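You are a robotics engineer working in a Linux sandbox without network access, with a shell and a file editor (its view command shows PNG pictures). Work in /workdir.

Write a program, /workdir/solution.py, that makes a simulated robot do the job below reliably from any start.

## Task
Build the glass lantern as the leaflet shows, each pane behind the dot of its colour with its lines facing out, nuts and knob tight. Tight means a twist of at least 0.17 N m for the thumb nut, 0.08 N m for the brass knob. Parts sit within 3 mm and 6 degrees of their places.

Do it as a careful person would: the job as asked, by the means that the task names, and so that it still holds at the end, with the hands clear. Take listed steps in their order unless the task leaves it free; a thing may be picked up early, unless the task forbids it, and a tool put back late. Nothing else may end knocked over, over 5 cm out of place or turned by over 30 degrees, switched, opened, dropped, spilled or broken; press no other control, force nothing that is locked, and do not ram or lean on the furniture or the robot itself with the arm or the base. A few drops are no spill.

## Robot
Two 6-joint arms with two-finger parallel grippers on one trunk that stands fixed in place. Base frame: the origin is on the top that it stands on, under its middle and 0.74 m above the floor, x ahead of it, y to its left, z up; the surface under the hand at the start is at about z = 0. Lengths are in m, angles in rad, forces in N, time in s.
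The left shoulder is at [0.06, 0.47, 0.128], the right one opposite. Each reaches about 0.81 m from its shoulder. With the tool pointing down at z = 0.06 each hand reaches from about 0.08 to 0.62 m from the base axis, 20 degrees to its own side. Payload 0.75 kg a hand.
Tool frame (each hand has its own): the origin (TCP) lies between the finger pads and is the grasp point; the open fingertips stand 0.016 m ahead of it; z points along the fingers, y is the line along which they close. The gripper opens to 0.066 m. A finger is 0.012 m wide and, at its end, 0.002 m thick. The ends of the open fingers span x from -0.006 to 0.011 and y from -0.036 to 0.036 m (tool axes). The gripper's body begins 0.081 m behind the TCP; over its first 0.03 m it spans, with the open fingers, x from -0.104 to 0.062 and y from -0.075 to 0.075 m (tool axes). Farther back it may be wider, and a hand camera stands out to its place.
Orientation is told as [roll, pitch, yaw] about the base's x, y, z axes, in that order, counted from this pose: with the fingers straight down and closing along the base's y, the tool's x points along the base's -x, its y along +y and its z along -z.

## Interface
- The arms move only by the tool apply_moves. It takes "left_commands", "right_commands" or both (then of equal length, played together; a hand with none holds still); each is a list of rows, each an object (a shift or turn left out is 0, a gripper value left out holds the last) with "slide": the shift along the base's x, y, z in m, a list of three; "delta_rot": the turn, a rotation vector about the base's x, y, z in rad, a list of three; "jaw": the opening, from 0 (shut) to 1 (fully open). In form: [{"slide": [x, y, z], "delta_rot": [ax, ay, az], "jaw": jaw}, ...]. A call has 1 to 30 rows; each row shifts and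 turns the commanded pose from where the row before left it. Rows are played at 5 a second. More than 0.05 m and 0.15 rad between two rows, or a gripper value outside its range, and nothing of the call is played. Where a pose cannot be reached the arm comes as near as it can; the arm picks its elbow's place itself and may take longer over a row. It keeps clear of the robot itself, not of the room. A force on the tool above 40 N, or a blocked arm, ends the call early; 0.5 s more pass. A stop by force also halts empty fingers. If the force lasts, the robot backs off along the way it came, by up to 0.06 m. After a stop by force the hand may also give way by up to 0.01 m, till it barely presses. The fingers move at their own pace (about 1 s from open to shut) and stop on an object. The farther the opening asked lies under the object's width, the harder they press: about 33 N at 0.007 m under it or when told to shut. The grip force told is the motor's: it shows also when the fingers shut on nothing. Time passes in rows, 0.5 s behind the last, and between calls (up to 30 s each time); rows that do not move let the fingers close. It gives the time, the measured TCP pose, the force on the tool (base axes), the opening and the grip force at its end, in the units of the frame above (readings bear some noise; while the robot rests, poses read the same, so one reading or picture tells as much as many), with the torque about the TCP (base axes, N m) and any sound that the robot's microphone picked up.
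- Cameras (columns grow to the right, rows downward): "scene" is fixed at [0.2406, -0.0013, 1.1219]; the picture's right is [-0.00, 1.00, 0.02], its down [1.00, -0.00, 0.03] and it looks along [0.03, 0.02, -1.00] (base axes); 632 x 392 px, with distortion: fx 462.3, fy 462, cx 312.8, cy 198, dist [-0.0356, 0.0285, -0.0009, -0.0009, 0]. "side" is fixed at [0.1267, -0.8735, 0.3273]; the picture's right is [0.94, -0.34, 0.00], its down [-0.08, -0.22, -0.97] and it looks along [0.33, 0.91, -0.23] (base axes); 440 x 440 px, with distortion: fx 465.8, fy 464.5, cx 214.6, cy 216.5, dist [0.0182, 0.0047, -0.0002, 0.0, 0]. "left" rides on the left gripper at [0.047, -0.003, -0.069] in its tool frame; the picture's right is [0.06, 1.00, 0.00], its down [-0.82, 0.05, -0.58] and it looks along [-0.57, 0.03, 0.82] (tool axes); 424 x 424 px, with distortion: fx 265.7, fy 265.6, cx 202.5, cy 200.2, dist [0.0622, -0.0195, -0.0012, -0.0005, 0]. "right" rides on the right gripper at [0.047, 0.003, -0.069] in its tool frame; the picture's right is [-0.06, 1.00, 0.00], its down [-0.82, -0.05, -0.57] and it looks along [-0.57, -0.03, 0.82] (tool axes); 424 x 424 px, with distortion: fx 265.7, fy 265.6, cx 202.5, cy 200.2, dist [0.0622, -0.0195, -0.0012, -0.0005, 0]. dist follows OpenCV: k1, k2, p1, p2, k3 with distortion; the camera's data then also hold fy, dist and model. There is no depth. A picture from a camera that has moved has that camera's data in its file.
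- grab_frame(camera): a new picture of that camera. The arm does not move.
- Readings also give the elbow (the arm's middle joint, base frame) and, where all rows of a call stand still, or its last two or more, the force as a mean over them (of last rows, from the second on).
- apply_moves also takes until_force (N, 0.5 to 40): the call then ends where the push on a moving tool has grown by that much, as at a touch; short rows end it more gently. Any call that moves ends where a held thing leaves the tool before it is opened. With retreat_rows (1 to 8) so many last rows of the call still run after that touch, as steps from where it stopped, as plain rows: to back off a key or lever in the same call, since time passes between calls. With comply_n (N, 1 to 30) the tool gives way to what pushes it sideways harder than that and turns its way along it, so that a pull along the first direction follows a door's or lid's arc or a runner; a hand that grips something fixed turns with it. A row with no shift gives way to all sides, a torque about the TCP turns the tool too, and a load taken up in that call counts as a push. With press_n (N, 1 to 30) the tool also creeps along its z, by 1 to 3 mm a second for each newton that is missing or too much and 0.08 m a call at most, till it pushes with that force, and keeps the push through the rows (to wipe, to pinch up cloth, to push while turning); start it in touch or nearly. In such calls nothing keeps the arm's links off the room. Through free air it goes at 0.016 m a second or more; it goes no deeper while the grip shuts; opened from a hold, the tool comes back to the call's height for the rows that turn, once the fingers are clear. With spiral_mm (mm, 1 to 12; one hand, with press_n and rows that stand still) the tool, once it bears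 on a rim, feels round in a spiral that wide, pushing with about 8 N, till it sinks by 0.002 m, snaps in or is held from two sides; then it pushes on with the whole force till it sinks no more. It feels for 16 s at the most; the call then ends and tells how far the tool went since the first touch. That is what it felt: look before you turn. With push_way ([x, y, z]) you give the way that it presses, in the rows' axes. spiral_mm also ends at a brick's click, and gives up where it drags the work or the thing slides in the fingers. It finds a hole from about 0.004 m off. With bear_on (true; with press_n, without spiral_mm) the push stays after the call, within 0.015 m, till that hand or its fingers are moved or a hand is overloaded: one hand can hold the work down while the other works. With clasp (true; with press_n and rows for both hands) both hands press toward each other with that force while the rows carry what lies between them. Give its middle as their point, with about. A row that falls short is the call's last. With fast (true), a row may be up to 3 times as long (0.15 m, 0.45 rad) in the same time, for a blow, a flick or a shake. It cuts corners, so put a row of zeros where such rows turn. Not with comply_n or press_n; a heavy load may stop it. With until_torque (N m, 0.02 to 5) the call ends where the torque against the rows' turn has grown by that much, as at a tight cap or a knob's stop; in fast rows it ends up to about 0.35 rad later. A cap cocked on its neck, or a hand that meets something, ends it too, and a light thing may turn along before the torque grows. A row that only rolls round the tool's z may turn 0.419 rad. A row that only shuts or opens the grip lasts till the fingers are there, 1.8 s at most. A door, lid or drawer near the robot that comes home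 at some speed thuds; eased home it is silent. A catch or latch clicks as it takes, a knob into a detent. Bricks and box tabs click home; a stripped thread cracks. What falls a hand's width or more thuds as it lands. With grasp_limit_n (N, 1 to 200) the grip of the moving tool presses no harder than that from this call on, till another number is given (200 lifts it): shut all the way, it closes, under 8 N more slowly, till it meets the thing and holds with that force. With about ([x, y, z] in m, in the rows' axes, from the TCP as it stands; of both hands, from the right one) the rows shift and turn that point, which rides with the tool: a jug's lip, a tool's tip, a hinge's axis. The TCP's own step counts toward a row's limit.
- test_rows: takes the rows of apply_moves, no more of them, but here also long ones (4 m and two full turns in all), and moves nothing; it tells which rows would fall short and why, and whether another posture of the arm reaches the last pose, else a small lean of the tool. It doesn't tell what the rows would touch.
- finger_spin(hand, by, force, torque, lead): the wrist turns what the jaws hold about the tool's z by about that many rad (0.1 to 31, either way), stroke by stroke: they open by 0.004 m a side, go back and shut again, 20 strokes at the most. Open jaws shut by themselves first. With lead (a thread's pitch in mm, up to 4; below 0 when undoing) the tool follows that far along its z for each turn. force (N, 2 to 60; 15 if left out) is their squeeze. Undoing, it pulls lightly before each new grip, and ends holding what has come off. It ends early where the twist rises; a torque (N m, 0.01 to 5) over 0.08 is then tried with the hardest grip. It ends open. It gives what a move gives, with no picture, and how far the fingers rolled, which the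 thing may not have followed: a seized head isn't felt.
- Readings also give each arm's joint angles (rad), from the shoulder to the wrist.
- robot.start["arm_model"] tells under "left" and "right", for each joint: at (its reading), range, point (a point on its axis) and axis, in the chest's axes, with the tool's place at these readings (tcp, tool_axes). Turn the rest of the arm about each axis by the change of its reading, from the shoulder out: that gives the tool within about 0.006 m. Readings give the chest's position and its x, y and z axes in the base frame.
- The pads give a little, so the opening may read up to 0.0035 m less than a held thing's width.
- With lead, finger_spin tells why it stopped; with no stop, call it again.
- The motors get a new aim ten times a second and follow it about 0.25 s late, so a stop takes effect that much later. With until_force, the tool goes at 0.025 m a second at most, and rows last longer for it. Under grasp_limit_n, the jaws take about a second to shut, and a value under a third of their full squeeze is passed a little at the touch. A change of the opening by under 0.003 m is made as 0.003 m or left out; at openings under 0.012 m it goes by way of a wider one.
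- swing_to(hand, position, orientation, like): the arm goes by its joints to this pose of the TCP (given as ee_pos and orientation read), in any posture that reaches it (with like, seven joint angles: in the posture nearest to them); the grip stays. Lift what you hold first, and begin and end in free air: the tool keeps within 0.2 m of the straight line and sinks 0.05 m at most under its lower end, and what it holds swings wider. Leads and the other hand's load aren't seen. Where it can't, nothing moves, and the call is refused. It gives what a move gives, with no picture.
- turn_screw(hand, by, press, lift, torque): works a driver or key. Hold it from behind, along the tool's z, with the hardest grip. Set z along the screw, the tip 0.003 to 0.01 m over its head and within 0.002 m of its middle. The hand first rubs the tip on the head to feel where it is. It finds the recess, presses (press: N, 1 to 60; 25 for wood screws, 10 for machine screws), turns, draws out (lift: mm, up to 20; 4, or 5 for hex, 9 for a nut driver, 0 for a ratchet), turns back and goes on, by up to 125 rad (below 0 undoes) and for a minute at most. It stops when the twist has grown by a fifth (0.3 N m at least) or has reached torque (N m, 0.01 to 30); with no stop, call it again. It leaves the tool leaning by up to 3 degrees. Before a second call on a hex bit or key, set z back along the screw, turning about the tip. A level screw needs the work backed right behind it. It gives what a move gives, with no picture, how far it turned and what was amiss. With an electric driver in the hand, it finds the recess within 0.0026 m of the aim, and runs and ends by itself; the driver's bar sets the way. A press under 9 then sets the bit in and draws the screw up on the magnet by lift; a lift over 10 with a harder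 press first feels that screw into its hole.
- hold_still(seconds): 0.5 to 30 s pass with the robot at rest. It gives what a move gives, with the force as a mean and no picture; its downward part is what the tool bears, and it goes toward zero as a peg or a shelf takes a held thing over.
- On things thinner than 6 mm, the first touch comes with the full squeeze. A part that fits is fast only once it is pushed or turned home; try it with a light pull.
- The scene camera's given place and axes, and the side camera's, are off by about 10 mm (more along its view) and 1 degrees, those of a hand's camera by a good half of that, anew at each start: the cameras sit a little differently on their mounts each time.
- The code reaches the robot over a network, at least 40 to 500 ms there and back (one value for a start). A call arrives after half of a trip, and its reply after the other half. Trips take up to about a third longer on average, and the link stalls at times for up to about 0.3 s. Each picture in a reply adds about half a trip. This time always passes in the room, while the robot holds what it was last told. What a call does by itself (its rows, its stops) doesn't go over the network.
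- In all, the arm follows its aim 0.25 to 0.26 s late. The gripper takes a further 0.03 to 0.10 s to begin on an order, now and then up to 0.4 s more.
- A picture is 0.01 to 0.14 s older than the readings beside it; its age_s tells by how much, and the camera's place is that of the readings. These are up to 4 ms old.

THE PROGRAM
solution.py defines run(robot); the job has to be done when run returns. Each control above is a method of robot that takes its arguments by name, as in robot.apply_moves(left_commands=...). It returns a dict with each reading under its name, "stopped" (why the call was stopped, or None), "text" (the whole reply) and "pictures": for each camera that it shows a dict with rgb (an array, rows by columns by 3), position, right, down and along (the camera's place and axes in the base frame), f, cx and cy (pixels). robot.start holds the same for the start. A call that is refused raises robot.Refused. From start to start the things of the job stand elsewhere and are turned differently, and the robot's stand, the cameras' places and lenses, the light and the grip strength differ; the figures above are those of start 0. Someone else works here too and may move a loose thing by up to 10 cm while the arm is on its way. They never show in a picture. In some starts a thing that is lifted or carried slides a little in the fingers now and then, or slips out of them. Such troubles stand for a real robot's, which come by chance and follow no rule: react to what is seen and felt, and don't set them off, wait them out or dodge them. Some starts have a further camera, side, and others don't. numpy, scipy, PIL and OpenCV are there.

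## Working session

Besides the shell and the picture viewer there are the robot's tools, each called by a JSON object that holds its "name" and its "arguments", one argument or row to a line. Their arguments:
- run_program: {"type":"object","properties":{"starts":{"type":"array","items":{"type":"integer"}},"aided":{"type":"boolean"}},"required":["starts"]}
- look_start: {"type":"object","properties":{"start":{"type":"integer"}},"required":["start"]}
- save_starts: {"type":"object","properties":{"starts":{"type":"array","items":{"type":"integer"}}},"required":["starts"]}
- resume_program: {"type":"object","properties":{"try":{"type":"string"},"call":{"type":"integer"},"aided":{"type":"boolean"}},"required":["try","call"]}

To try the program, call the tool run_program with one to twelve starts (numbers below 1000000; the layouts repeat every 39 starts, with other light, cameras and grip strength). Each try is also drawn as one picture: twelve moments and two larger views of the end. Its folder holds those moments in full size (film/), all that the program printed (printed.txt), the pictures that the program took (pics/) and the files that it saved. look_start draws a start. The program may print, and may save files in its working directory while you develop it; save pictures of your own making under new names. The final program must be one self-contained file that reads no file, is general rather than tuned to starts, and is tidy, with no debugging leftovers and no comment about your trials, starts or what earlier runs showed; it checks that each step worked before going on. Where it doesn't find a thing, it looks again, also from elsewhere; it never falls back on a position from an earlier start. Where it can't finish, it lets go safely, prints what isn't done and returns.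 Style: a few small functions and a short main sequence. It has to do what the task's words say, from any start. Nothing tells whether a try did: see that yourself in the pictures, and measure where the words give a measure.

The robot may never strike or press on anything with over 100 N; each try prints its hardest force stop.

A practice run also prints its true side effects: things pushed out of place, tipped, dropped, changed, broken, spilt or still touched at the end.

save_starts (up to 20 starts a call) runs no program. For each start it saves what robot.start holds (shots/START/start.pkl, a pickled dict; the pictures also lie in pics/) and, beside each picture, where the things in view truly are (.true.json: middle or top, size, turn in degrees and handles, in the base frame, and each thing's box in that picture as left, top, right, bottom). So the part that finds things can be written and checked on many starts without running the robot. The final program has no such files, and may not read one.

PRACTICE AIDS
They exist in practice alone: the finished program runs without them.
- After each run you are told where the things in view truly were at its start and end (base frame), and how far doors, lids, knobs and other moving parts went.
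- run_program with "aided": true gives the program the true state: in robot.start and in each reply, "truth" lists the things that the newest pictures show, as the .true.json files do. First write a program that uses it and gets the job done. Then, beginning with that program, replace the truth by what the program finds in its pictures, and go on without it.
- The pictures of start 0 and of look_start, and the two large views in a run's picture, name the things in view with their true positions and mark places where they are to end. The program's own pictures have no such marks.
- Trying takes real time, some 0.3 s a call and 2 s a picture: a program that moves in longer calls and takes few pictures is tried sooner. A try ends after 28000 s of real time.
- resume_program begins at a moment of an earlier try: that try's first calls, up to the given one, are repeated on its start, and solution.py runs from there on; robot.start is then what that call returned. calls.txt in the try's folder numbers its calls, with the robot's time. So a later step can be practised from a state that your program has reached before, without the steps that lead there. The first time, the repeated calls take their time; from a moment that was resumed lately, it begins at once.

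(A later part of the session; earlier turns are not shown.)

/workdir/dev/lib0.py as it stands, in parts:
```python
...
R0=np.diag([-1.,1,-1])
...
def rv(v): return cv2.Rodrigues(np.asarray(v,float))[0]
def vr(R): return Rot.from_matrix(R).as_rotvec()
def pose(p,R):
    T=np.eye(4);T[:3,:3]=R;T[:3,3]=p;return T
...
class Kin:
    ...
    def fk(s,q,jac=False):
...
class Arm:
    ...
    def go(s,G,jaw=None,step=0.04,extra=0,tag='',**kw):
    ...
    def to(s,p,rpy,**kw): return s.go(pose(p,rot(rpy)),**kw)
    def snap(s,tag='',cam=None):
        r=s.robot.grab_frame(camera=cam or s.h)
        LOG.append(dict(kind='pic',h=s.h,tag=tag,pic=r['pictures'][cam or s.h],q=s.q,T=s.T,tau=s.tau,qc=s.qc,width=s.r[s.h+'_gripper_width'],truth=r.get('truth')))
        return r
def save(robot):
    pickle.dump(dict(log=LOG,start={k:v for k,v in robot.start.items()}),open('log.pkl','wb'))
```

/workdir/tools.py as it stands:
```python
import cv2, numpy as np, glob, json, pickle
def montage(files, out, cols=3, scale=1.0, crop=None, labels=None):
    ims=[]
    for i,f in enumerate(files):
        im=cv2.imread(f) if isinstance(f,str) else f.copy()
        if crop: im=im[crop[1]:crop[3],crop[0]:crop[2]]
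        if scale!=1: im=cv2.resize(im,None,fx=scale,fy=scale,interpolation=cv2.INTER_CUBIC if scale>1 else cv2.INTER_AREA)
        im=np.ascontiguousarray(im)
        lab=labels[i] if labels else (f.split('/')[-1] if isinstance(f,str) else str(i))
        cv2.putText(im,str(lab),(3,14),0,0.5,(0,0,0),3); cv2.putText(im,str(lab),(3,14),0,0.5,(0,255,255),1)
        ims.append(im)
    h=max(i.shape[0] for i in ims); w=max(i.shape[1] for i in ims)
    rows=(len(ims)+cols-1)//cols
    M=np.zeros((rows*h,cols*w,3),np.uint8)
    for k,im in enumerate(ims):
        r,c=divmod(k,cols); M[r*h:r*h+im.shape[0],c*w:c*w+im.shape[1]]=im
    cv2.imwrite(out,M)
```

```bash
cd /workdir; python3 - <<'EOF'
import pickle,numpy as np
np.set_printoptions(precision=1,suppress=True,linewidth=200)
D=pickle.load(open('runs/004_start0/log.pkl','rb'))['log']
q0=D[0]['qc']
print(np.round(q0*1000))
for e in D:
    j=int(e['tag'][1]) if e['tag'] else 0
    if j in (0,1,2,4): print(e['tag'],'%6.1f %6.1f'%((e['qc']-q0)[j]*1e3,(e['q']-q0)[j]*1e3),'q-qc',(e['q']-e['qc'])*1e3,'qr-q',(e['qr']-e['q'])*1e3,'tau',np.round(e['tau']*10,0))
EOF
python3 -c "import matplotlib; print(matplotlib.__version__)"; pip list 2>/dev/null | head -40; which gcc g++
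```

```text
[1117.  259. 1255.    0. 1628.  117.]
    0.0  -12.4 q-qc [-12.4  31.6 -25.1  21.8  24.1   1.4] qr-q [ 0.  -0.5  1.6 -1.  -1.2  1. ] tau [ -2.  -3. -53.  -1. -39.   0.]
j0   20.0    7.3 q-qc [-12.7  23.6 -14.4  22.1  16.4  -3.1] qr-q [-0.7  0.6 -0.1  0.7 -0.5 -0.5] tau [ -2.  -1. -43.  -1. -33.  -0.]
j0   40.0   27.5 q-qc [-12.5  22.6 -14.4  23.2  19.5  -5.7] qr-q [ 0.1 -0.4 -0.1 -0.4  0.4  1.1] tau [ -3.  10. -14.  -1. -19.   0.]
j0   43.0   30.0 q-qc [-13.   21.7 -14.2  22.3  20.2  -5.4] qr-q [ 0.7  0.5 -0.3  0.6  0.7  0.7] tau [-4. 18.  4. -1. -9. -0.]
j0   46.0   34.1 q-qc [-11.9  21.4 -15.8  22.1  21.1  -6.2] qr-q [ 0.5  0.8  1.3 -1.3 -0.2  1.5] tau [-4. 17.  2. -1. -9. -0.]
j0   40.0   34.0 q-qc [ -6.   20.9 -16.   22.   20.9  -6.3] qr-q [ 0.7  1.3 -0.5 -1.2  0.  -0.3] tau [ -1.   5. -16.   1. -16.   0.]
j0   30.0   23.8 q-qc [ -6.2  21.2 -16.6  22.   21.1  -7.5] qr-q [-0.1 -1.1  0.1 -1.2 -0.2  0.9] tau [ 6. 17. 13.  4.  0.  0.]
j0   20.0   13.9 q-qc [ -6.1  22.  -18.4  22.   22.1  -7.4] qr-q [-0.2 -1.8 -0.1 -1.2 -1.2  0.8] tau [ 5. 17. 10.  3. -2. -0.]
j0   10.0    4.8 q-qc [ -5.2  19.7 -16.6  21.8  20.7  -7.5] qr-q [-0.2  0.5 -1.9 -0.9  0.2  0.9] tau [  5.   9. -11.   3. -14.  -0.]
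j0    0.0   -4.6 q-qc [ -4.6  20.3 -17.2  22.7  20.6  -8.8] qr-q [ 1.2 -0.1 -1.3 -1.9  0.3  2.2] tau [ -0.  -5. -30.   0. -20.   0.]
j0  -10.0  -15.1 q-qc [ -5.1  19.6 -17.2  21.7  20.4  -6.4] qr-q [ 0.7  0.5 -1.3 -0.9 -0.5 -0.2] tau [  5.  -1. -29.   3. -21.   0.]
j0  -20.0  -24.7 q-qc [ -4.7  19.8 -17.6  21.4  18.5  -7.1] qr-q [ 0.4  0.3 -0.9  1.4  1.4 -1.5] tau [  2.  -2. -27.   1. -19.   0.]
j0  -23.0  -29.1 q-qc [ -6.1  20.1 -19.   21.4  19.7  -8.4] qr-q [-1.3 -1.   0.5  1.4 -1.8 -0.2] tau [  0.  -4. -38.   1. -27.   0.]
j0  -26.0  -32.2 q-qc [ -6.2  18.  -15.6  21.2  16.4  -8.7] qr-q [ 0.9  1.2 -0.9  1.6  1.5  0.1] tau [  5.  -6. -41.   3. -28.   0.]
j0    0.0  -11.3 q-qc [-11.3  18.4 -15.8  19.6  19.4  -4.8] qr-q [-1.1  0.8 -0.7  1.2  0.5 -1.8] tau [ -2.   3. -21.  -0. -17.   0.]
j1   20.0   18.5 q-qc [-11.2  -1.5 -17.7  19.2  18.2  -6.8] qr-q [ 0.9  0.7  1.2  1.6 -2.3  0.1] tau [-2. -9. -6. -1.  2. -0.]
j1   40.0   21.4 q-qc [-11.  -18.6 -12.2  19.7  13.8  -6.6] qr-q [ 0.6  0.7 -0.3  1.1 -0.9  2. ] tau [ -2. -25. -22.  -1.  -2.  -1.]
j1   43.0   30.2 q-qc [-10.4 -12.8 -11.7  19.6  12.5  -6.1] qr-q [ 0.1 -1.   0.2  1.3  0.4  1.5] tau [ -3. -10.   3.  -1.   7.  -0.]
j1   46.0   31.3 q-qc [-10.6 -14.7 -11.9  19.8  13.6  -6.3] qr-q [ 0.3 -0.1  0.4  1.  -0.7  1.7] tau [ -1. -13.   0.  -1.   7.  -0.]
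j1   40.0   31.9 q-qc [-10.   -8.1 -12.   20.2  17.1  -5.6] qr-q [-0.3 -0.7  0.5  0.6 -1.2  1. ] tau [-0.  7. 37. -1. 24. -1.]
j1   30.0   32.2 q-qc [ -9.3   2.2 -13.1  19.6  21.   -4.9] qr-q [-1.  -0.1  0.6  1.2 -0.1  0.3] tau [-2. 23. 47. -1. 23. -0.]
j1   20.0   31.5 q-qc [-10.8  11.5 -14.7  22.1  19.1  -6.2] qr-q [ 0.4  0.7 -1.8 -1.3  0.8  1.5] tau [ 0.  5. -5.  0. -4. -0.]
j1   10.0   31.9 q-qc [-10.6  21.9 -15.8  22.   18.6  -6. ] qr-q [ 0.3 -0.8 -0.7 -1.2 -0.7  1.4] tau [ -1.   7. -13.  -0. -13.  -0.]
j1   -0.0   30.6 q-qc [-10.2  30.6 -14.6  21.8  16.7  -5.7] qr-q [-0.1  0.5 -1.9  1.   1.2  1. ] tau [  3.  15. -16.   0. -22.   0.]
j1  -10.0   22.9 q-qc [-10.2  32.9 -16.7  22.   19.5  -5.6] qr-q [-0.1 -0.8  0.2  0.8 -1.6  0.9] tau [ -1.  14. -11.   0. -17.  -0.]
j1  -20.0   15.0 q-qc [-10.2  35.  -16.2  23.   17.8  -4.4] qr-q [-0.2  0.2 -0.3 -0.2  0.1 -0.2] tau [  0.  20.  -2.  -0. -13.  -0.]
j1  -23.0   13.5 q-qc [-10.7  36.5 -16.7  23.   19.7  -4.9] qr-q [ 0.3 -0.3  0.2 -0.2  0.2  0.3] tau [-1. 28. 14. -0. -7. -0.]
j1  -26.0    6.8 q-qc [-10.5  32.8 -18.4  22.1  20.2  -5.8] qr-q [ 0.1 -0.7 -0.1  0.7 -0.3  1.1] tau [  2.  10. -19.   1. -19.  -0.]
j1   -0.0    5.3 q-qc [-10.7   5.3 -17.8  21.9  19.2  -6. ] qr-q [ 0.3 -0.1 -0.7  0.9 -1.3  1.4] tau [ 2. -1.  8.  0.  7. -0.]
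j2   20.0   -4.9 q-qc [-10.    3.8 -24.9  20.8  15.9  -5.5] qr-q [-0.4  1.4 -0.6  2.   2.   0.8] tau [ -2. -19. -29.  -0. -14.   0.]
j2   40.0   16.3 q-qc [-10.5   4.6 -23.7  21.3  17.   -6. ] qr-q [ 0.2  0.6 -0.8 -0.5 -1.1  1.4] tau [  3. -17. -31.   2. -15.  -0.]
j2   43.0   24.8 q-qc [-10.7   4.9 -18.2  22.   14.2  -6.3] qr-q [ 0.4  0.3  0.7 -1.2 -0.3  1.6] tau [ -1. -15. -35.   0. -17.  -0.]
j2   46.0   26.6 q-qc [-10.4   4.1 -19.4  20.2  14.4  -5.1] qr-q [ 0.1  1.1 -1.1  0.7  1.5  0.4] tau [-6.  1.  0. -2. -3. -0.]
j2   40.0   27.0 q-qc [-10.4   3.9 -13.   19.7  19.2  -6. ] qr-q [ 0.   1.3 -1.5 -0.9  1.7  1.4] tau [ 1. 18. 42. -0. 21. -0.]
j2   30.0   24.7 q-qc [-10.2   4.7  -5.3  19.9  13.7  -5.9] qr-q [-0.2  0.5 -1.2  0.9  0.2  1.2] tau [-0.  4.  2.  0.  2. -0.]
j2   20.0   16.4 q-qc [-10.2   5.   -3.6  20.2  14.6  -4.8] qr-q [-0.2  0.2  0.1  0.7 -0.7  0.2] tau [ 2. 22. 41.  1. 20. -0.]
j2   10.0   10.9 q-qc [-11.1   4.6   0.9  21.5  15.4  -6.6] qr-q [ 0.8  0.6 -1.4 -0.7 -1.5  2. ] tau [-1. 18. 31. -1. 15.  0.]
j2    0.0   -1.7 q-qc [-10.    4.6  -1.7  21.3  15.9  -5.4] qr-q [-0.4  0.6 -0.8 -0.4  0.   0.8] tau [-3. 20. 36. -3. 20.  0.]
j2  -10.0  -18.1 q-qc [-10.5   5.   -8.1  21.7  17.8  -5.8] qr-q [ 0.1  0.1 -0.4  1.1  0.1  1.2] tau [ 0. 17. 41. -0. 22.  0.]
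j2  -20.0  -23.8 q-qc [-10.2   3.6  -3.8  22.7  15.6  -5.6] qr-q [-0.1  1.5 -1.7  0.1  0.3  0.9] tau [ 3. 24. 43.  1. 22. -0.]
j2  -23.0  -34.2 q-qc [-10.3   4.4 -11.2  21.8  17.3  -4.7] qr-q [-0.   0.8  0.8  1.   0.6  0.1] tau [-3. 21. 46. -2. 23.  0.]
j2  -26.0  -43.3 q-qc [-10.7   4.7 -17.3  23.1  19.9  -4.9] qr-q [ 0.4  0.5 -1.2 -0.3  1.   0.3] tau [ 5. 23. 54.  2. 30.  0.]
j2    0.0  -25.7 q-qc [-10.7   5.4 -25.7  22.9  17.8  -6. ] qr-q [ 0.4 -0.3  0.2 -0.1  0.1  1.4] tau [  1. -19. -33.   1. -14.  -0.]
j4   20.0   27.8 q-qc [ -9.7   4.9 -15.6  19.    7.8 -10.1] qr-q [-0.6  0.2 -0.9 -0.2  0.1 -0.5] tau [  0.  -8. -26.  -0. -19.   0.]
j4   40.0   57.7 q-qc [-10.4   5.7 -16.4  21.2  17.7 -10.1] qr-q [ 0.1 -0.5 -0.1 -0.4  0.2 -0.5] tau [ 3. 10. 19.  2.  7.  0.]
j4   43.0   57.5 q-qc [-10.5   4.5 -15.   21.2  14.5 -10.2] qr-q [ 0.2  0.6 -1.4 -0.4  2.4 -0.4] tau [ 3.  9. 21.  2.  9. -0.]
j4   46.0   57.9 q-qc [-10.5   4.6 -15.4  21.2  11.9 -10.2] qr-q [ 0.2  0.6 -1.1 -0.4  2.  -0.4] tau [-0. -2. -9. -0. -8. -0.]
j4   40.0   60.5 q-qc [-10.6   6.1 -17.5  21.4  20.5 -10.2] qr-q [ 0.3 -0.9  1.  -0.6 -0.6 -0.4] tau [-2.  1.  6. -1.  3. -0.]
j4   30.0   58.5 q-qc [-10.5   6.2 -17.7  22.2  28.5 -10. ] qr-q [ 0.1 -1.  -0.8  0.6 -0.6 -0.6] tau [ 6.  8. 28.  2. 20.  0.]
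j4   20.0   46.2 q-qc [ -9.5   5.3 -16.5  20.9  26.2  -9.4] qr-q [-0.9 -0.1 -2.  -0.1 -0.3 -1.3] tau [ 4.  7. 25.  1. 19.  0.]
j4   10.0   31.0 q-qc [ -9.8   5.2 -17.3  21.2  21.  -10. ] qr-q [-0.5  1.  -1.2  1.6  0.9 -0.7] tau [ 3. -6. -7.  2. -0.  0.]
j4   -0.0   23.9 q-qc [-10.6   6.3 -18.3  20.4  23.9 -11. ] qr-q [ 0.3 -0.2 -0.2  0.4 -1.   0.3] tau [-2. -2. -1. -1.  3.  0.]
j4  -10.0    3.9 q-qc [-10.9   4.7 -14.   22.6  13.9  -9.5] qr-q [ 0.5  0.4 -2.5  0.2  2.  -1.1] tau [ -1. -14. -36.   1. -19.  -0.]
j4  -20.0   -3.1 q-qc [-10.4   5.3 -14.5  20.8  16.9  -9.3] qr-q [ 0.1 -0.1 -0.  -0.   0.  -1.3] tau [ -4. -12. -33.  -1. -18.  -0.]
j4  -23.0   -5.2 q-qc [-10.4   5.1 -14.2  20.6  17.8  -9.3] qr-q [ 0.1  0.  -0.3  0.2  0.1 -1.3] tau [4. 3. 9. 2. 5. 0.]
j4  -26.0   -7.0 q-qc [-10.4   5.7 -15.1  21.4  19.   -9.3] qr-q [ 0.  -0.6  0.6 -0.6 -1.1 -1.3] tau [  3.  -9. -14.   0.  -5.   0.]
j4   -0.0    9.5 q-qc [-10.6   4.9 -13.7  21.2   9.5  -9.2] qr-q [ 0.2  0.2 -0.8  1.6  1.4 -1.5] tau [  2. -11. -15.   1.  -9.   0.]Traceback (most recent call last):
  File "<string>", line 1, in <module>
    import matplotlib; print(matplotlib.__version__)
    ^^^^^^^^^^^^^^^^^
ModuleNotFoundError: No module named 'matplotlib'
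which: no gcc in (/usr/local/sbin:/usr/local/bin:/usr/sbin:/usr/bin:/sbin:/bin)
which: no g++ in (/usr/local/sbin:/usr/local/bin:/usr/sbin:/usr/bin:/sbin:/bin)
```

```bash
cd /workdir; cat > dev/e2.py <<'EOF'
def run(robot):
    L=Arm(robot,'left')
    L.to([0.25,0.08,0.22],[0,0,-1.0])
    q0=L.qc.copy()
    for i in range(6): L.go(L.k.fk(q0),tag='z')
    for j in (2,1,4,0):
        for d in list(range(0,60,3))+list(range(60,-21,-3)):
            q=q0.copy();q[j]+=d*1e-3
            L.go(L.k.fk(q),tag=f'j{j}')
        L.go(L.k.fk(q0),tag='z')
    for i in range(3): L.snap()
    save(robot)
EOF
cat dev/lib0.py dev/e2.py > solution.py
cat >> tools.py <<'EOF'
def plot(series, out, w=900,h=420, cols=2):
    """series: list of (title, [(x,y),...])"""
    ims=[]
    C=[(255,0,0),(0,0,255),(0,150,0),(0,140,255),(200,0,200),(0,0,0),(150,150,0)]
    for title,S in series:
        im=np.full((h,w,3),255,np.uint8)
        X=np.concatenate([np.asarray(s[0],float) for s in S]);Y=np.concatenate([np.asarray(s[1],float) for s in S])
        x0,x1,y0,y1=X.min(),X.max()+1e-9,Y.min(),Y.max()+1e-9
        fx=lambda x:(50+(np.asarray(x)-x0)/(x1-x0)*(w-70)).astype(int); fy=lambda y:(h-25-(np.asarray(y)-y0)/(y1-y0)*(h-50)).astype(int)
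        def ticks(a,b):
            s=10**np.floor(np.log10((b-a)/5)); s*=min(k for k in(1,2,5,10) if (b-a)/(s*k)<=10)
            return np.arange(np.ceil(a/s),np.floor(b/s)+1)*s
        for t in ticks(x0,x1): cv2.line(im,(int(fx(t)),20),(int(fx(t)),h-20),(225,225,225)); cv2.putText(im,'%g'%round(t,6),(int(fx(t))-10,h-6),0,0.4,(0,0,0))
        for t in ticks(y0,y1): cv2.line(im,(45,int(fy(t))),(w-15,int(fy(t))),(225,225,225)); cv2.putText(im,'%g'%round(t,6),(2,int(fy(t))+4),0,0.4,(0,0,0))
        for k,s in enumerate(S):
            P=np.c_[fx(s[0]),fy(s[1])].astype(np.int32)
            if len(s)<3: cv2.polylines(im,[P],False,C[k%7],1,cv2.LINE_AA)
            for p in P: cv2.circle(im,(int(p[0]),int(p[1])),2,C[k%7],-1)
        cv2.putText(im,title,(60,14),0,0.5,(0,0,0)); ims.append(im)
    montage(ims,out,cols,labels=[' ']*len(ims))
EOF
```

```text
(no output)
```

{"name": "run_program", "arguments": {
  "starts": [0,5]
}}

```text
start 0: the program ran to its end; ended at 218 s after 202 calls; force stops 0; side effects: none; picture: runs/005_start0/film.png
truly, at the start (base frame, m): slate lantern base middle [0.256, -0.02, 0.072], turned 170.0 degrees; grooved post middle [0.31, 0.352, 0.067], turned 8.0 degrees; grooved post middle [0.319, 0.288, 0.067], turned 8.0 degrees; grooved post middle [0.328, 0.224, 0.067], turned 8.0 degrees; grooved post middle [0.369, 0.361, 0.067], turned 8.0 degrees; grooved post middle [0.378, 0.297, 0.067], turned 8.0 degrees; grooved post middle [0.388, 0.232, 0.067], turned 8.0 degrees; red pane middle [0.263, -0.309, 0.062], turned -167.0 degrees; orange pane middle [0.235, -0.192, 0.062], turned -167.0 degrees; yellow pane middle [0.281, -0.386, 0.062], turned -167.0 degrees; green pane middle [0.244, -0.231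, 0.062], turned -167.0 degrees; blue pane middle [0.272, -0.348, 0.062], turned -167.0 degrees; purple pane middle [0.254, -0.27, 0.062], turned -167.0 degrees; glass candle cup middle [0.416, -0.177, 0.016], turned -16.0 degrees; votive candle middle [0.399, -0.393, 0.025], turned 49.0 degrees; top ring middle [0.558, 0.368, 0.02], turned -112.0 degrees
truly, at the end (base frame, m): slate lantern base middle [0.256, -0.02, 0.072], turned 170.0 degrees; grooved post middle [0.31, 0.352, 0.067], turned 8.0 degrees; grooved post middle [0.319, 0.288, 0.067], turned 8.0 degrees; grooved post middle [0.328, 0.224, 0.067], turned 8.0 degrees; grooved post middle [0.369, 0.361, 0.067], turned 8.0 degrees; grooved post middle [0.378, 0.297, 0.067], turned 8.0 degrees; grooved post middle [0.388, 0.232, 0.067], turned 8.0 degrees; red pane middle [0.263, -0.309, 0.062], turned -167.0 degrees; orange pane middle [0.235, -0.192, 0.062], turned -167.0 degrees; yellow pane middle [0.281, -0.386, 0.062], turned -167.0 degrees; green pane middle [0.244, -0.231, 0.062], turned -167.0 degrees; blue pane middle [0.272, -0.348, 0.062], turned -167.0 degrees; purple pane middle [0.254, -0.27, 0.062], turned -167.0 degrees; glass candle cup middle [0.416, -0.177, 0.016], turned -16.0 degrees; votive candle middle [0.399, -0.393, 0.025], turned 49.0 degrees; top ring middle [0.558, 0.368, 0.02], turned -112.0 degrees

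start 5: the program ran to its end; ended at 212 s after 202 calls; force stops 0; side effects: none; picture: runs/005_start5/film.png
truly, at the start (base frame, m): slate lantern base middle [0.2, 0.03, 0.072], turned -97.0 degrees; grooved post middle [0.25, 0.338, 0.067], turned 10.0 degrees; grooved post middle [0.261, 0.274, 0.067], turned 10.0 degrees; grooved post middle [0.272, 0.21, 0.067], turned 10.0 degrees; grooved post middle [0.309, 0.348, 0.067], turned 10.0 degrees; grooved post middle [0.32, 0.284, 0.067], turned 10.0 degrees; grooved post middle [0.331, 0.22, 0.067], turned 10.0 degrees; red pane middle [0.29, -0.295, 0.062], turned -180.0 degrees; orange pane middle [0.29, -0.175, 0.062], turned -180.0 degrees; yellow pane middle [0.29, -0.375, 0.062], turned -180.0 degrees; green pane middle [0.29, -0.215, 0.062], turned -180.0 degrees; blue pane middle [0.29, -0.335, 0.062], turned -180.0 degrees; purple pane middle [0.29, -0.255, 0.062], turned -180.0 degrees; glass candle cup middle [0.357, -0.066, 0.016], turned 75.0 degrees; votive candle middle [0.179, -0.119, 0.025], turned -13.0 degrees; top ring middle [0.577, 0.315, 0.02], turned -81.0 degrees
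truly, at the end (base frame, m): slate lantern base middle [0.2, 0.03, 0.072], turned -97.0 degrees; grooved post middle [0.25, 0.338, 0.067], turned 10.0 degrees; grooved post middle [0.261, 0.274, 0.067], turned 10.0 degrees; grooved post middle [0.272, 0.21, 0.067], turned 10.0 degrees; grooved post middle [0.309, 0.348, 0.067], turned 10.0 degrees; grooved post middle [0.32, 0.284, 0.067], turned 10.0 degrees; grooved post middle [0.331, 0.22, 0.067], turned 10.0 degrees; red pane middle [0.29, -0.295, 0.062], turned -180.0 degrees; orange pane middle [0.29, -0.175, 0.062], turned -180.0 degrees; yellow pane middle [0.29, -0.375, 0.062], turned -180.0 degrees; green pane middle [0.29, -0.215, 0.062], turned -180.0 degrees; blue pane middle [0.29, -0.335, 0.062], turned -180.0 degrees; purple pane middle [0.29, -0.255, 0.062], turned -180.0 degrees; glass candle cup middle [0.357, -0.066, 0.016], turned 75.0 degrees; votive candle middle [0.179, -0.119, 0.025], turned -13.0 degrees; top ring middle [0.577, 0.315, 0.02], turned -81.0 degrees
```

```bash
cd /workdir; python3 - <<'EOF'
from tools import *
np.set_printoptions(precision=4,suppress=True,linewidth=200)
S=[]
for st in (0,5):
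    D=pickle.load(open(f'runs/005_start{st}/log.pkl','rb'))['log']
    M=[e for e in D if e['kind']=='move']
    q0=M[0]['qc']
    if st==0:
        for e in M[:8]: print(e['T'][:3,3],e['qr'],e['w'])
        for e in D[-3:]: print(e['pic']['position'],e['pic']['along'],e['pic']['right'])
    for j in (2,1,4,0):
        E=[e for e in M if e['tag']==f'j{j}']
        x=[(e['qc']-q0)[j]*1e3 for e in E]
        S.append((f'start {st} joint {j}: q, qr, 5*tau',[(x,[(e['q']-q0)[j]*1e3 for e in E]),(x,[(e['qr']-q0)[j]*1e3 for e in E]),(x,[e['tau'][j]*5 for e in E])]))
plot(S,'tmp/p.png',450,380,4)
EOF
```

```text
[0.2521 0.0781 0.2138] [1.105 0.29  1.232 0.021 1.651 0.119] [  9.7  -19.     5.5    0.31   0.01   0.04]
[0.2514 0.0787 0.2137] [1.107 0.286 1.236 0.021 1.649 0.117] [  8.8  -17.6    5.5    0.31   0.11   0.03]
[0.2512 0.0788 0.2137] [1.107 0.286 1.237 0.021 1.648 0.117] [  8.9  -16.7    5.7    0.25   0.09   0.04]
[0.2511 0.0789 0.2138] [1.107 0.284 1.237 0.021 1.648 0.117] [  8.4  -15.1    4.5    0.26   0.07   0.03]
[0.251  0.0789 0.2139] [1.107 0.284 1.239 0.021 1.648 0.117] [  8.5  -15.4    4.1    0.21   0.09   0.02]
[0.2509 0.079  0.214 ] [1.107 0.284 1.239 0.021 1.648 0.117] [  7.1  -14.5    4.3    0.2    0.06   0.05]
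[0.2508 0.079  0.2141] [1.107 0.283 1.239 0.021 1.648 0.117] [  7.6  -12.6    3.7    0.17   0.04   0.03]
[0.2508 0.079  0.2143] [1.107 0.283 1.239 0.021 1.648 0.117] [  6.1  -11.8    2.3    0.21   0.04   0.02]
[0.2261 0.119  0.2906] [ 0.3238 -0.4637 -0.8248] [ 0.8049  0.5932 -0.0176]
[0.2261 0.119  0.2906] [ 0.3237 -0.4636 -0.8248] [ 0.8049  0.5932 -0.0175]
[0.2261 0.119  0.2906] [ 0.3236 -0.4636 -0.8248] [ 0.805   0.5931 -0.0175]
```

View /workdir/tmp/p.png

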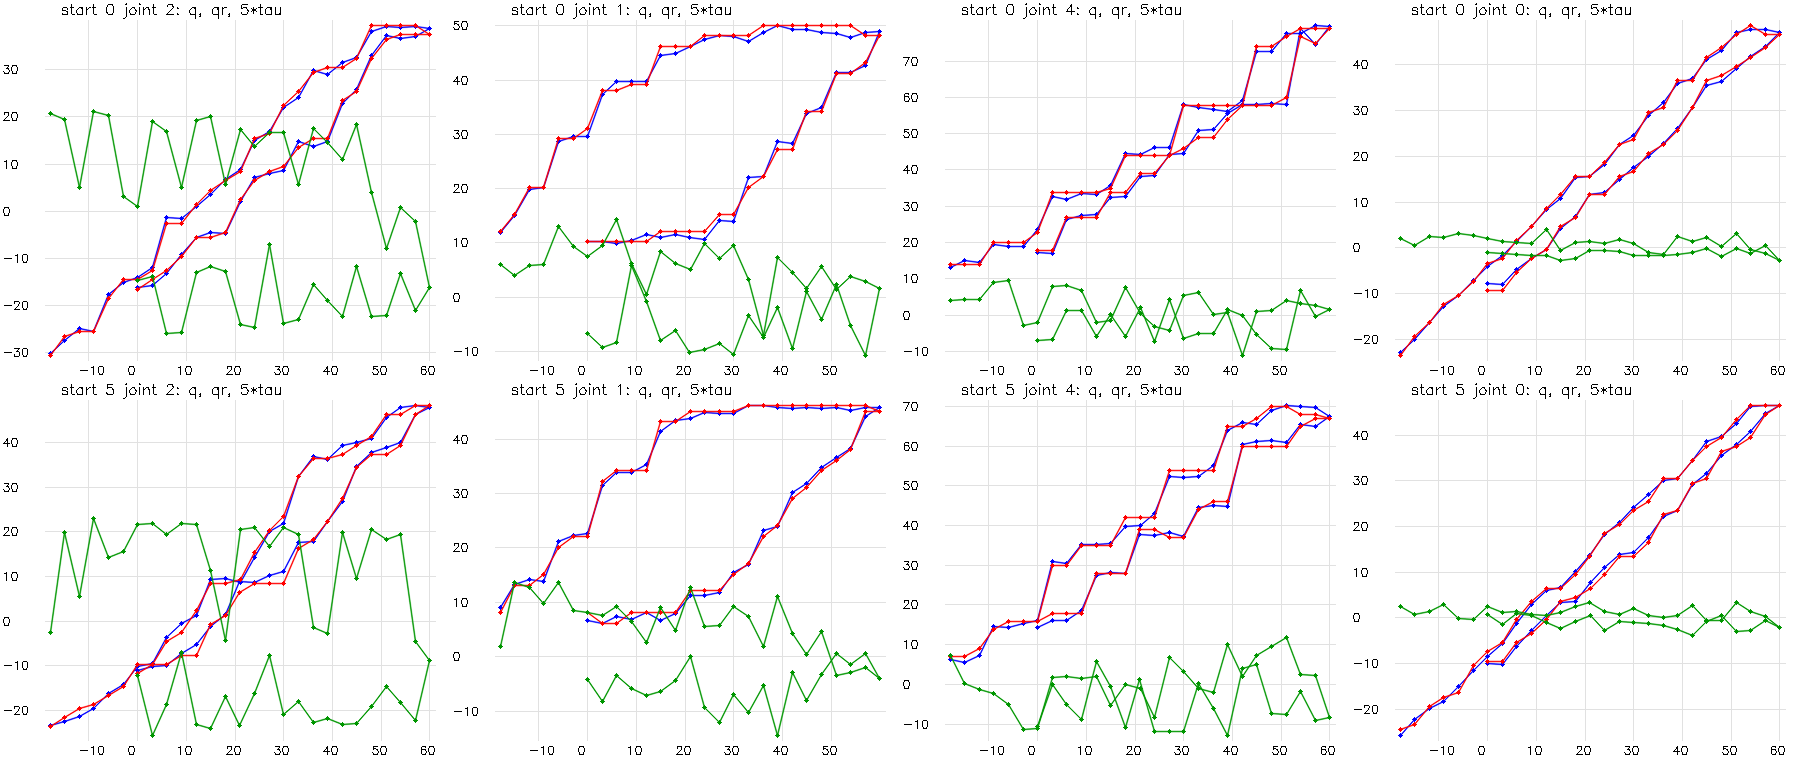

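```bash
cd /workdir; cat > dev/e3.py <<'EOF'
def run(robot):
    L=Arm(robot,'left')
    p=np.array([0.25,0.08,0.22]);o=[0,0,-1.0]
    L.to(p,o)
    for i in range(8): L.to(p+[0,0,1e-5*(i+1)],o,tag='tiny')
    for i in range(8): L.to(p+[0,0,2e-4*(i%2)],o,tag='tiny2')
    for i in range(8):
        L.to(p+[0,0,0.04],o,tag='up');L.to(p,o,tag='down')
    for i in range(5):
        L.to(p+[0,0,0.04],o,tag='up');L.to(p,o,tag='downslow',step=0.005)
    for i in range(30): L.to(p-[0,0,0.001*i],o,tag='rz')
    for i in range(30): L.to(p-[0.001*i,0,0.03],o,tag='rx')
    save(robot)
EOF
cat dev/lib0.py dev/e3.py > solution.py
```

```text
(no output)
```

{"name": "run_program", "arguments": {
  "starts": [0]
}}

```text
start 0: the program ran to its end; ended at 125 s after 103 calls; force stops 0; side effects: none; picture: runs/006_start0/film.png
truly, at the start (base frame, m): slate lantern base middle [0.256, -0.02, 0.072], turned 170.0 degrees; grooved post middle [0.31, 0.352, 0.067], turned 8.0 degrees; grooved post middle [0.319, 0.288, 0.067], turned 8.0 degrees; grooved post middle [0.328, 0.224, 0.067], turned 8.0 degrees; grooved post middle [0.369, 0.361, 0.067], turned 8.0 degrees; grooved post middle [0.378, 0.297, 0.067], turned 8.0 degrees; grooved post middle [0.388, 0.232, 0.067], turned 8.0 degrees; red pane middle [0.263, -0.309, 0.062], turned -167.0 degrees; orange pane middle [0.235, -0.192, 0.062], turned -167.0 degrees; yellow pane middle [0.281, -0.386, 0.062], turned -167.0 degrees; green pane middle [0.244, -0.231, 0.062], turned -167.0 degrees; blue pane middle [0.272, -0.348, 0.062], turned -167.0 degrees; purple pane middle [0.254, -0.27, 0.062], turned -167.0 degrees; glass candle cup middle [0.416, -0.177, 0.016], turned -16.0 degrees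; votive candle middle [0.399, -0.393, 0.025], turned 49.0 degrees; top ring middle [0.558, 0.368, 0.02], turned -112.0 degrees
truly, at the end (base frame, m): slate lantern base middle [0.256, -0.02, 0.072], turned 170.0 degrees; grooved post middle [0.31, 0.352, 0.067], turned 8.0 degrees; grooved post middle [0.319, 0.288, 0.067], turned 8.0 degrees; grooved post middle [0.328, 0.224, 0.067], turned 8.0 degrees; grooved post middle [0.369, 0.361, 0.067], turned 8.0 degrees; grooved post middle [0.378, 0.297, 0.067], turned 8.0 degrees; grooved post middle [0.388, 0.232, 0.067], turned 8.0 degrees; red pane middle [0.263, -0.309, 0.062], turned -167.0 degrees; orange pane middle [0.235, -0.192, 0.062], turned -167.0 degrees; yellow pane middle [0.281, -0.386, 0.062], turned -167.0 degrees; green pane middle [0.244, -0.231, 0.062], turned -167.0 degrees; blue pane middle [0.272, -0.348, 0.062], turned -167.0 degrees; purple pane middle [0.254, -0.27, 0.062], turned -167.0 degrees; glass candle cup middle [0.416, -0.177, 0.016], turned -16.0 degrees; votive candle middle [0.399, -0.393, 0.025], turned 49.0 degrees; top ring middle [0.558, 0.368, 0.02], turned -112.0 degrees
```

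```bash
cd /workdir; python3 - <<'EOF'
from tools import *
from dev.lib0 import vr
np.set_printoptions(precision=1,suppress=True,linewidth=200)
D=pickle.load(open(f'runs/006_start0/log.pkl','rb'))['log']
for e in D:
    if e['tag'] not in('up',): print('%-8s'%e['tag'],(e['T'][:3,3]-e['cmd'][:3,3])*1e3,(vr(e['T'][:3,:3]@e['cmd'][:3,:3].T)*1e3).round().astype(int),((e['qr']-e['qc'])*1e3).round().astype(int),e['w'][:3].round().astype(int))
EOF
```

```text
         [ 2.1 -1.9 -6.2] [18 33 12] [-12  31 -23  21  23   2] [ 10 -19   6]
tiny     [ 1.4 -1.3 -6.3] [17 31 11] [-10  27 -19  21  21   0] [  9 -18   6]
tiny     [ 1.2 -1.2 -6.3] [17 31  9] [-10  27 -18  21  20   0] [  9 -17   6]
tiny     [ 1.1 -1.1 -6.2] [17 31  9] [-10  25 -18  21  20   0] [  8 -15   4]
tiny     [ 1.  -1.1 -6.1] [17 31  9] [-10  25 -16  21  20   0] [  8 -15   4]
tiny     [ 1.  -0.9 -5.8] [15 31  9] [-10  25 -16  21  20   0] [  7 -13   4]
tiny     [ 0.9 -0.8 -5.8] [15 31  9] [-10  24 -16  21  20   0] [  8 -13   4]
tiny     [ 0.8 -0.8 -5.6] [15 31  9] [-10  24 -16  21  20   0] [  6 -12   2]
tiny     [ 0.8 -0.7 -5.5] [15 31  9] [-10  24 -14  21  20   0] [  6 -11   3]
tiny2    [ 0.7 -0.7 -5.2] [15 31  9] [-10  22 -14  21  20   0] [  6 -11   2]
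tiny2    [ 0.6 -0.6 -5.3] [14 30  9] [-10  22 -14  21  19   0] [ 4 -8  0]
tiny2    [ 0.5 -0.7 -4.9] [13 31  7] [ -9  22 -14  21  20  -2] [ 4 -9  2]
tiny2    [ 0.5 -0.6 -4.9] [13 31  7] [ -9  20 -14  21  19  -2] [ 4 -8  2]
tiny2    [ 0.3 -0.8 -4.5] [13 31  7] [ -9  20 -14  21  18  -2] [ 4 -6  0]
tiny2    [ 0.3 -0.8 -4.5] [12 30  7] [ -9  20 -14  21  17  -2] [ 2 -6  0]
tiny2    [ 0.3 -0.8 -4.1] [12 30  7] [ -9  20 -14  21  18  -2] [ 3 -7 -1]
tiny2    [ 0.3 -0.5 -4.3] [12 30  7] [ -9  19 -14  21  17  -2] [ 2 -6  0]
down     [ 0.9 -1.9 -0.6] [ 5 26  7] [ -9  19 -26  23  23  -2] [  7 -13   7]
down     [ 0.4 -1.6 -0.8] [ 7 27  7] [ -9  19 -25  23  25  -2] [  6 -14   6]
down     [ 0.8 -1.8 -0.1] [ 6 26  7] [ -9  19 -26  23  25  -2] [  7 -13   7]
down     [ 0.8 -2.3  1. ] [ 4 25  5] [ -9  20 -33  23  28  -2] [  7 -12   6]
down     [ 0.3 -1.7 -0.4] [ 7 27  5] [ -9  20 -28  23  27  -2] [  8 -14   6]
down     [ 0.4 -1.5  1. ] [ 7 27  5] [ -9  20 -32  23  30  -2] [  8 -14   6]
down     [ 0.3 -1.5 -1.7] [ 9 28  5] [ -9  20 -23  23  23  -4] [  7 -15   6]
down     [ 0.8 -1.2 -0.4] [ 7 27  5] [-10  19 -26  23  27  -4] [  8 -14   6]
downslow [ 0.8 -1.4  0. ] [ 5 28  5] [-10  19 -26  23  27  -4] [  7 -13   8]
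downslow [ 1.2 -1.7  1.6] [ 2 26  5] [-10  19 -32  23  28  -4] [  7 -12   7]
downslow [ 0.8 -1.4  0. ] [ 7 27  7] [-10  20 -28  23  28  -2] [  8 -15   7]
downslow [ 1.  -2.   1.8] [ 3 27  7] [-10  20 -35  23  30  -2] [  7 -12   7]
downslow [ 0.8 -1.5  0.4] [ 9 28  7] [-10  22 -33  23  30  -2] [  8 -15   6]
rz       [ 0.6 -1.6 -0.4] [ 9 28  7] [-10  22 -30  23  28  -2] [  7 -14   5]
rz       [ 0.8 -1.3  0. ] [ 9 28  7] [-10  20 -30  23  30  -2] [  7 -14   7]
rz       [ 0.8 -1.3  0. ] [ 9 28  7] [-10  21 -29  23  30  -2] [  7 -15   7]
rz       [ 0.7 -1.1 -0.1] [ 9 28  7] [-10  21 -29  23  30  -2] [  7 -14   8]
rz       [ 0.8 -1.4  0.8] [ 6 29  7] [-10  21 -33  23  30  -2] [  5 -11   5]
rz       [ 0.5 -1.5  0.5] [ 6 29  7] [-10  20 -30  23  30  -2] [  7 -14   7]
rz       [ 0.7 -1.9  1.2] [ 5 28  7] [-10  20 -33  23  29  -2] [  7 -12   6]
rz       [ 0.6 -1.8  2.1] [ 5 28  7] [-10  20 -35  23  33  -2] [  6 -12   4]
rz       [ 0.7 -1.6  1.8] [ 5 28  7] [-10  20 -33  23  31  -2] [  6 -13   6]
rz       [ 0.8 -1.9  2.1] [ 5 28  7] [-10  19 -35  23  31  -2] [  6 -12   5]
rz       [ 0.8 -2.   2.6] [ 3 27  7] [-10  19 -36  23  31  -2] [  6 -13   6]
rz       [ 0.6 -1.3  1.2] [ 6 29  7] [-10  19 -30  23  30  -2] [  6 -14   6]
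rz       [ 0.6 -1.5  1. ] [ 5 28  7] [-10  19 -29  23  27  -2] [  7 -13   6]
rz       [ 0.5 -1.2  1.1] [ 6 29  7] [-10  19 -29  23  29  -4] [  8 -13   6]
rz       [ 0.6 -1.4  1.9] [ 5 28  7] [-10  17 -33  23  30  -4] [  6 -13   6]
rz       [ 0.7 -1.3  1.7] [ 5 28  5] [-10  17 -30  23  30  -4] [  4 -11   5]
rz       [ 0.8 -1.2  2.1] [ 3 27  5] [-10  17 -32  23  30  -4] [  6 -12   6]
rz       [ 0.2 -0.7  1. ] [ 6 29  5] [-10  17 -27  23  29  -4] [  6 -14   6]
rz       [ 0.3 -1.   1.8] [ 5 28  5] [-10  17 -30  23  30  -4] [  7 -13   5]
rz       [ 0.4 -1.   1.3] [ 5 28  5] [-10  17 -28  23  29  -4] [  6 -14   6]
rz       [ 0.5 -1.2  1.9] [ 3 27  5] [-10  15 -30  23  27  -5] [  6 -12   6]
rz       [ 0.5 -0.9  1.6] [ 5 28  5] [-10  15 -28  23  28  -5] [  6 -13   5]
rz       [ 0.7 -1.2  2.2] [ 3 27  5] [-10  15 -29  23  27  -5] [  7 -12   6]
rz       [ 0.7 -1.1  2.8] [ 3 27  5] [-10  15 -30  23  30  -5] [  5 -12   5]
rz       [ 0.8 -0.9  2.1] [ 3 27  5] [-10  15 -29  23  29  -5] [  7 -12   5]
rz       [ 0.6 -0.7  1.6] [ 3 27  5] [-10  13 -27  23  27  -5] [  6 -11   6]
rz       [ 0.3 -0.6  1.8] [ 5 28  5] [-10  13 -26  23  28  -5] [  6 -13   5]
rz       [ 0.1 -0.3  1.7] [ 5 28  5] [-10  13 -24  23  28  -5] [  7 -13   6]
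rz       [ 0.2 -0.6  2.6] [ 4 27  5] [-10  13 -27  23  30  -5] [ 4 -9  5]
rz       [ 0.3 -0.7  2.3] [ 4 27  5] [-10  13 -25  23  28  -5] [  6 -11   5]
rx       [ 0.4 -0.4  1.8] [ 2 26  5] [-10  13 -24  23  25  -5] [  6 -12   5]
rx       [ 0.9 -0.3  1.2] [ 4 27  5] [-11  12 -24  23  25  -7] [ 4 -7  2]
rx       [ 1.7 -0.1  1. ] [ 4 27  5] [-13  14 -24  23  26  -9] [  7 -12   5]
rx       [ 1.4 -0.5  0.8] [ 3 27  3] [-14  15 -24  23  26 -10] [ 4 -8  2]
rx       [ 2.3 -0.5  0.8] [ 3 27  3] [-14  17 -26  23  27 -12] [ 4 -7  2]
rx       [ 2.2 -0.4 -0.4] [ 6 29  4] [-14  19 -24  23  26 -12] [  8 -14   6]
rx       [ 2.  -0.7 -0.5] [ 7 28  4] [-13  18 -26  23  26 -10] [  6 -12   3]
rx       [ 1.9 -0.6 -1.3] [ 9 28  4] [-13  20 -25  23  25 -11] [  9 -14   5]
rx       [ 1.1 -1.2 -1.3] [10 29  2] [-12  21 -27  23  26  -9] [  6 -11   2]
rx       [ 1.7 -1.2 -1.3] [10 29  2] [-14  23 -27  23  26 -11] [  8 -14   4]
rx       [ 1.4 -1.4 -1.8] [10 29  2] [-12  22 -25  23  25 -11] [  8 -14   4]
rx       [ 1.3 -1.6 -1.9] [12 30  4] [-11  24 -28  23  26  -9] [  8 -15   3]
rx       [ 1.9 -1.4 -2.2] [12 30  4] [-14  25 -29  23  26 -11] [  7 -15   5]
rx       [ 1.9 -1.5 -2.4] [13 31  4] [-12  25 -27  23  27 -10] [  8 -16   4]
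rx       [ 1.7 -1.2 -3.3] [15 32  4] [-13  27 -27  23  27 -10] [ 10 -16   5]
rx       [ 1.6 -1.4 -3.4] [16 31  3] [-13  26 -28  23  27  -8] [ 10 -17   5]
rx       [ 1.6 -0.3 -3.4] [18 32  3] [-13  24 -23  23  26 -10] [  9 -17   4]
rx       [ 1.7 -0.6 -3.4] [16 31  3] [-13  24 -23  23  26  -9] [  9 -18   4]
rx       [ 1.2 -0.9 -3.2] [16 31  3] [-12  26 -23  23  27 -10] [  7 -14   2]
rx       [ 2.1 -0.8 -3.1] [16 31  3] [-14  25 -25  23  28 -12] [  6 -13   2]
rx       [ 2.9 -0.8 -3. ] [16 31  3] [-15  26 -27  23  28 -12] [  9 -15   3]
rx       [ 2.4 -0.8 -2.9] [16 31  3] [-15  26 -27  23  27 -13] [  9 -17   4]
rx       [ 1.9 -1.2 -2.9] [16 31  2] [-12  25 -28  23  27 -11] [  7 -18   4]
rx       [ 1.2 -1.3 -3.6] [16 31  2] [-12  26 -24  23  26 -10] [  9 -18   4]
rx       [ 1.8 -1.3 -3.6] [16 31  2] [-13  27 -26  23  26 -13] [  9 -17   3]
rx       [ 0.9 -1.2 -3.2] [16 32  3] [-11  26 -25  23  27  -9] [ 10 -17   5]
rx       [ 1.3 -1.3 -3.2] [16 32  3] [-12  26 -25  23  28 -10] [  8 -17   4]
rx       [ 1.1 -1.1 -3.1] [16 32  3] [-11  25 -25  23  28  -8] [  8 -18   4]
rx       [ 0.7 -1.2 -2.9] [16 32  3] [-11  25 -25  23  28  -8] [  8 -16   5]
rx       [ 1.6 -1.1 -2.9] [16 32  3] [-13  25 -25  23  28 -10] [  7 -16   5]
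```

```bash
cd /workdir; cat >> dev/lib0.py <<'EOF'
SH={'left':np.array([0.06,0.47,0.128]),'right':np.array([0.06,-0.47,0.128])}
def tool(az,tilt=0,tilt_az=None):
    "camera looks toward azimuth az; the fingers lean by tilt toward tilt_az"
    ta=az if tilt_az is None else tilt_az
    return rv(np.array([np.sin(ta),-np.cos(ta),0])*tilt)@rv([0,0,az])@R0
def reach(h,G): return np.linalg.norm(G[:3,3]-0.2*G[:3,2]-SH[h])
def aim(target,R,dist,off=0.33):
    "TCP pose whose camera sees target at that distance, off rad from the tool axis"
    cam=np.array(target)-dist*(R@[-np.sin(off),0,np.cos(off)])
    return pose(cam-R@[0.047,0,-0.069],R)
def radial(h,p): return np.arctan2(p[1]-SH[h][1],p[0]-SH[h][0])
EOF
cat > dev/e4.py <<'EOF'
def run(robot):
    L=Arm(robot,'left');R=Arm(robot,'right')
    T={t['name']:np.array(t['centre']) for t in robot.start['truth']}
    posts=np.array([t['centre'] for t in robot.start['truth'] if 'post' in t['name']])
    B=T['slate lantern base']*[1,1,0]+[0,0,0.02]
    rng=np.random.default_rng(1)
    park={'left':[0.25,0.55,0.28],'right':[0.25,-0.55,0.28]}
    for A in (L,R): A.to(park[A.h],[0,0,0])
    L.snap('scene','scene')
    def views(A,p,tag,n,dist,zmin,azs=1.6,tl=(-0.3,0.45)):
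        G=[]
        while len(G)<n:
            az=radial(A.h,p)+rng.uniform(-azs,azs)
            g=aim(p+rng.normal(0,0.008,3)*[1,1,0],tool(az,rng.uniform(*tl),radial(A.h,p)+rng.uniform(-.7,.7)),rng.uniform(*dist),rng.uniform(0.28,0.45))
            if reach(A.h,g)<0.585 and g[2,3]>zmin and g[0,3]>0.12 and g[0,3]<0.52:G.append((az,g))
        G.sort(key=lambda x:x[0])
        for az,g in G:
            A.go(g,extra=1);A.snap(tag)
    views(L,B,'base',22,(0.24,0.36),0.185)
    views(L,posts.mean(0)*[1,1,0]+[0,0,0.1],'posts',5,(0.16,0.22),0.165,azs=1.0,tl=(-0.3,0.2))
    views(L,posts[4]*[1,1,0]+[0,0,0.12],'post',4,(0.105,0.12),0.147,azs=1.0,tl=(-0.15,0.1))
    L.to([0.42,0.37,0.2],[0,0,0])
    views(L,T['top ring'],'ring',4,(0.18,0.26),0.1,azs=0.5,tl=(-0.3,0.1))
    L.to([0.42,0.37,0.22],[0,0,0])
    L.to(park['left'],[0,0,0])
    views(R,B,'base',22,(0.24,0.36),0.185)
    views(R,T['red pane'],'rack',5,(0.2,0.28),0.17,azs=1.2,tl=(-0.3,0.2))
    save(robot)
EOF
cat dev/lib0.py dev/e4.py > solution.py
```

```text
(no output)
```

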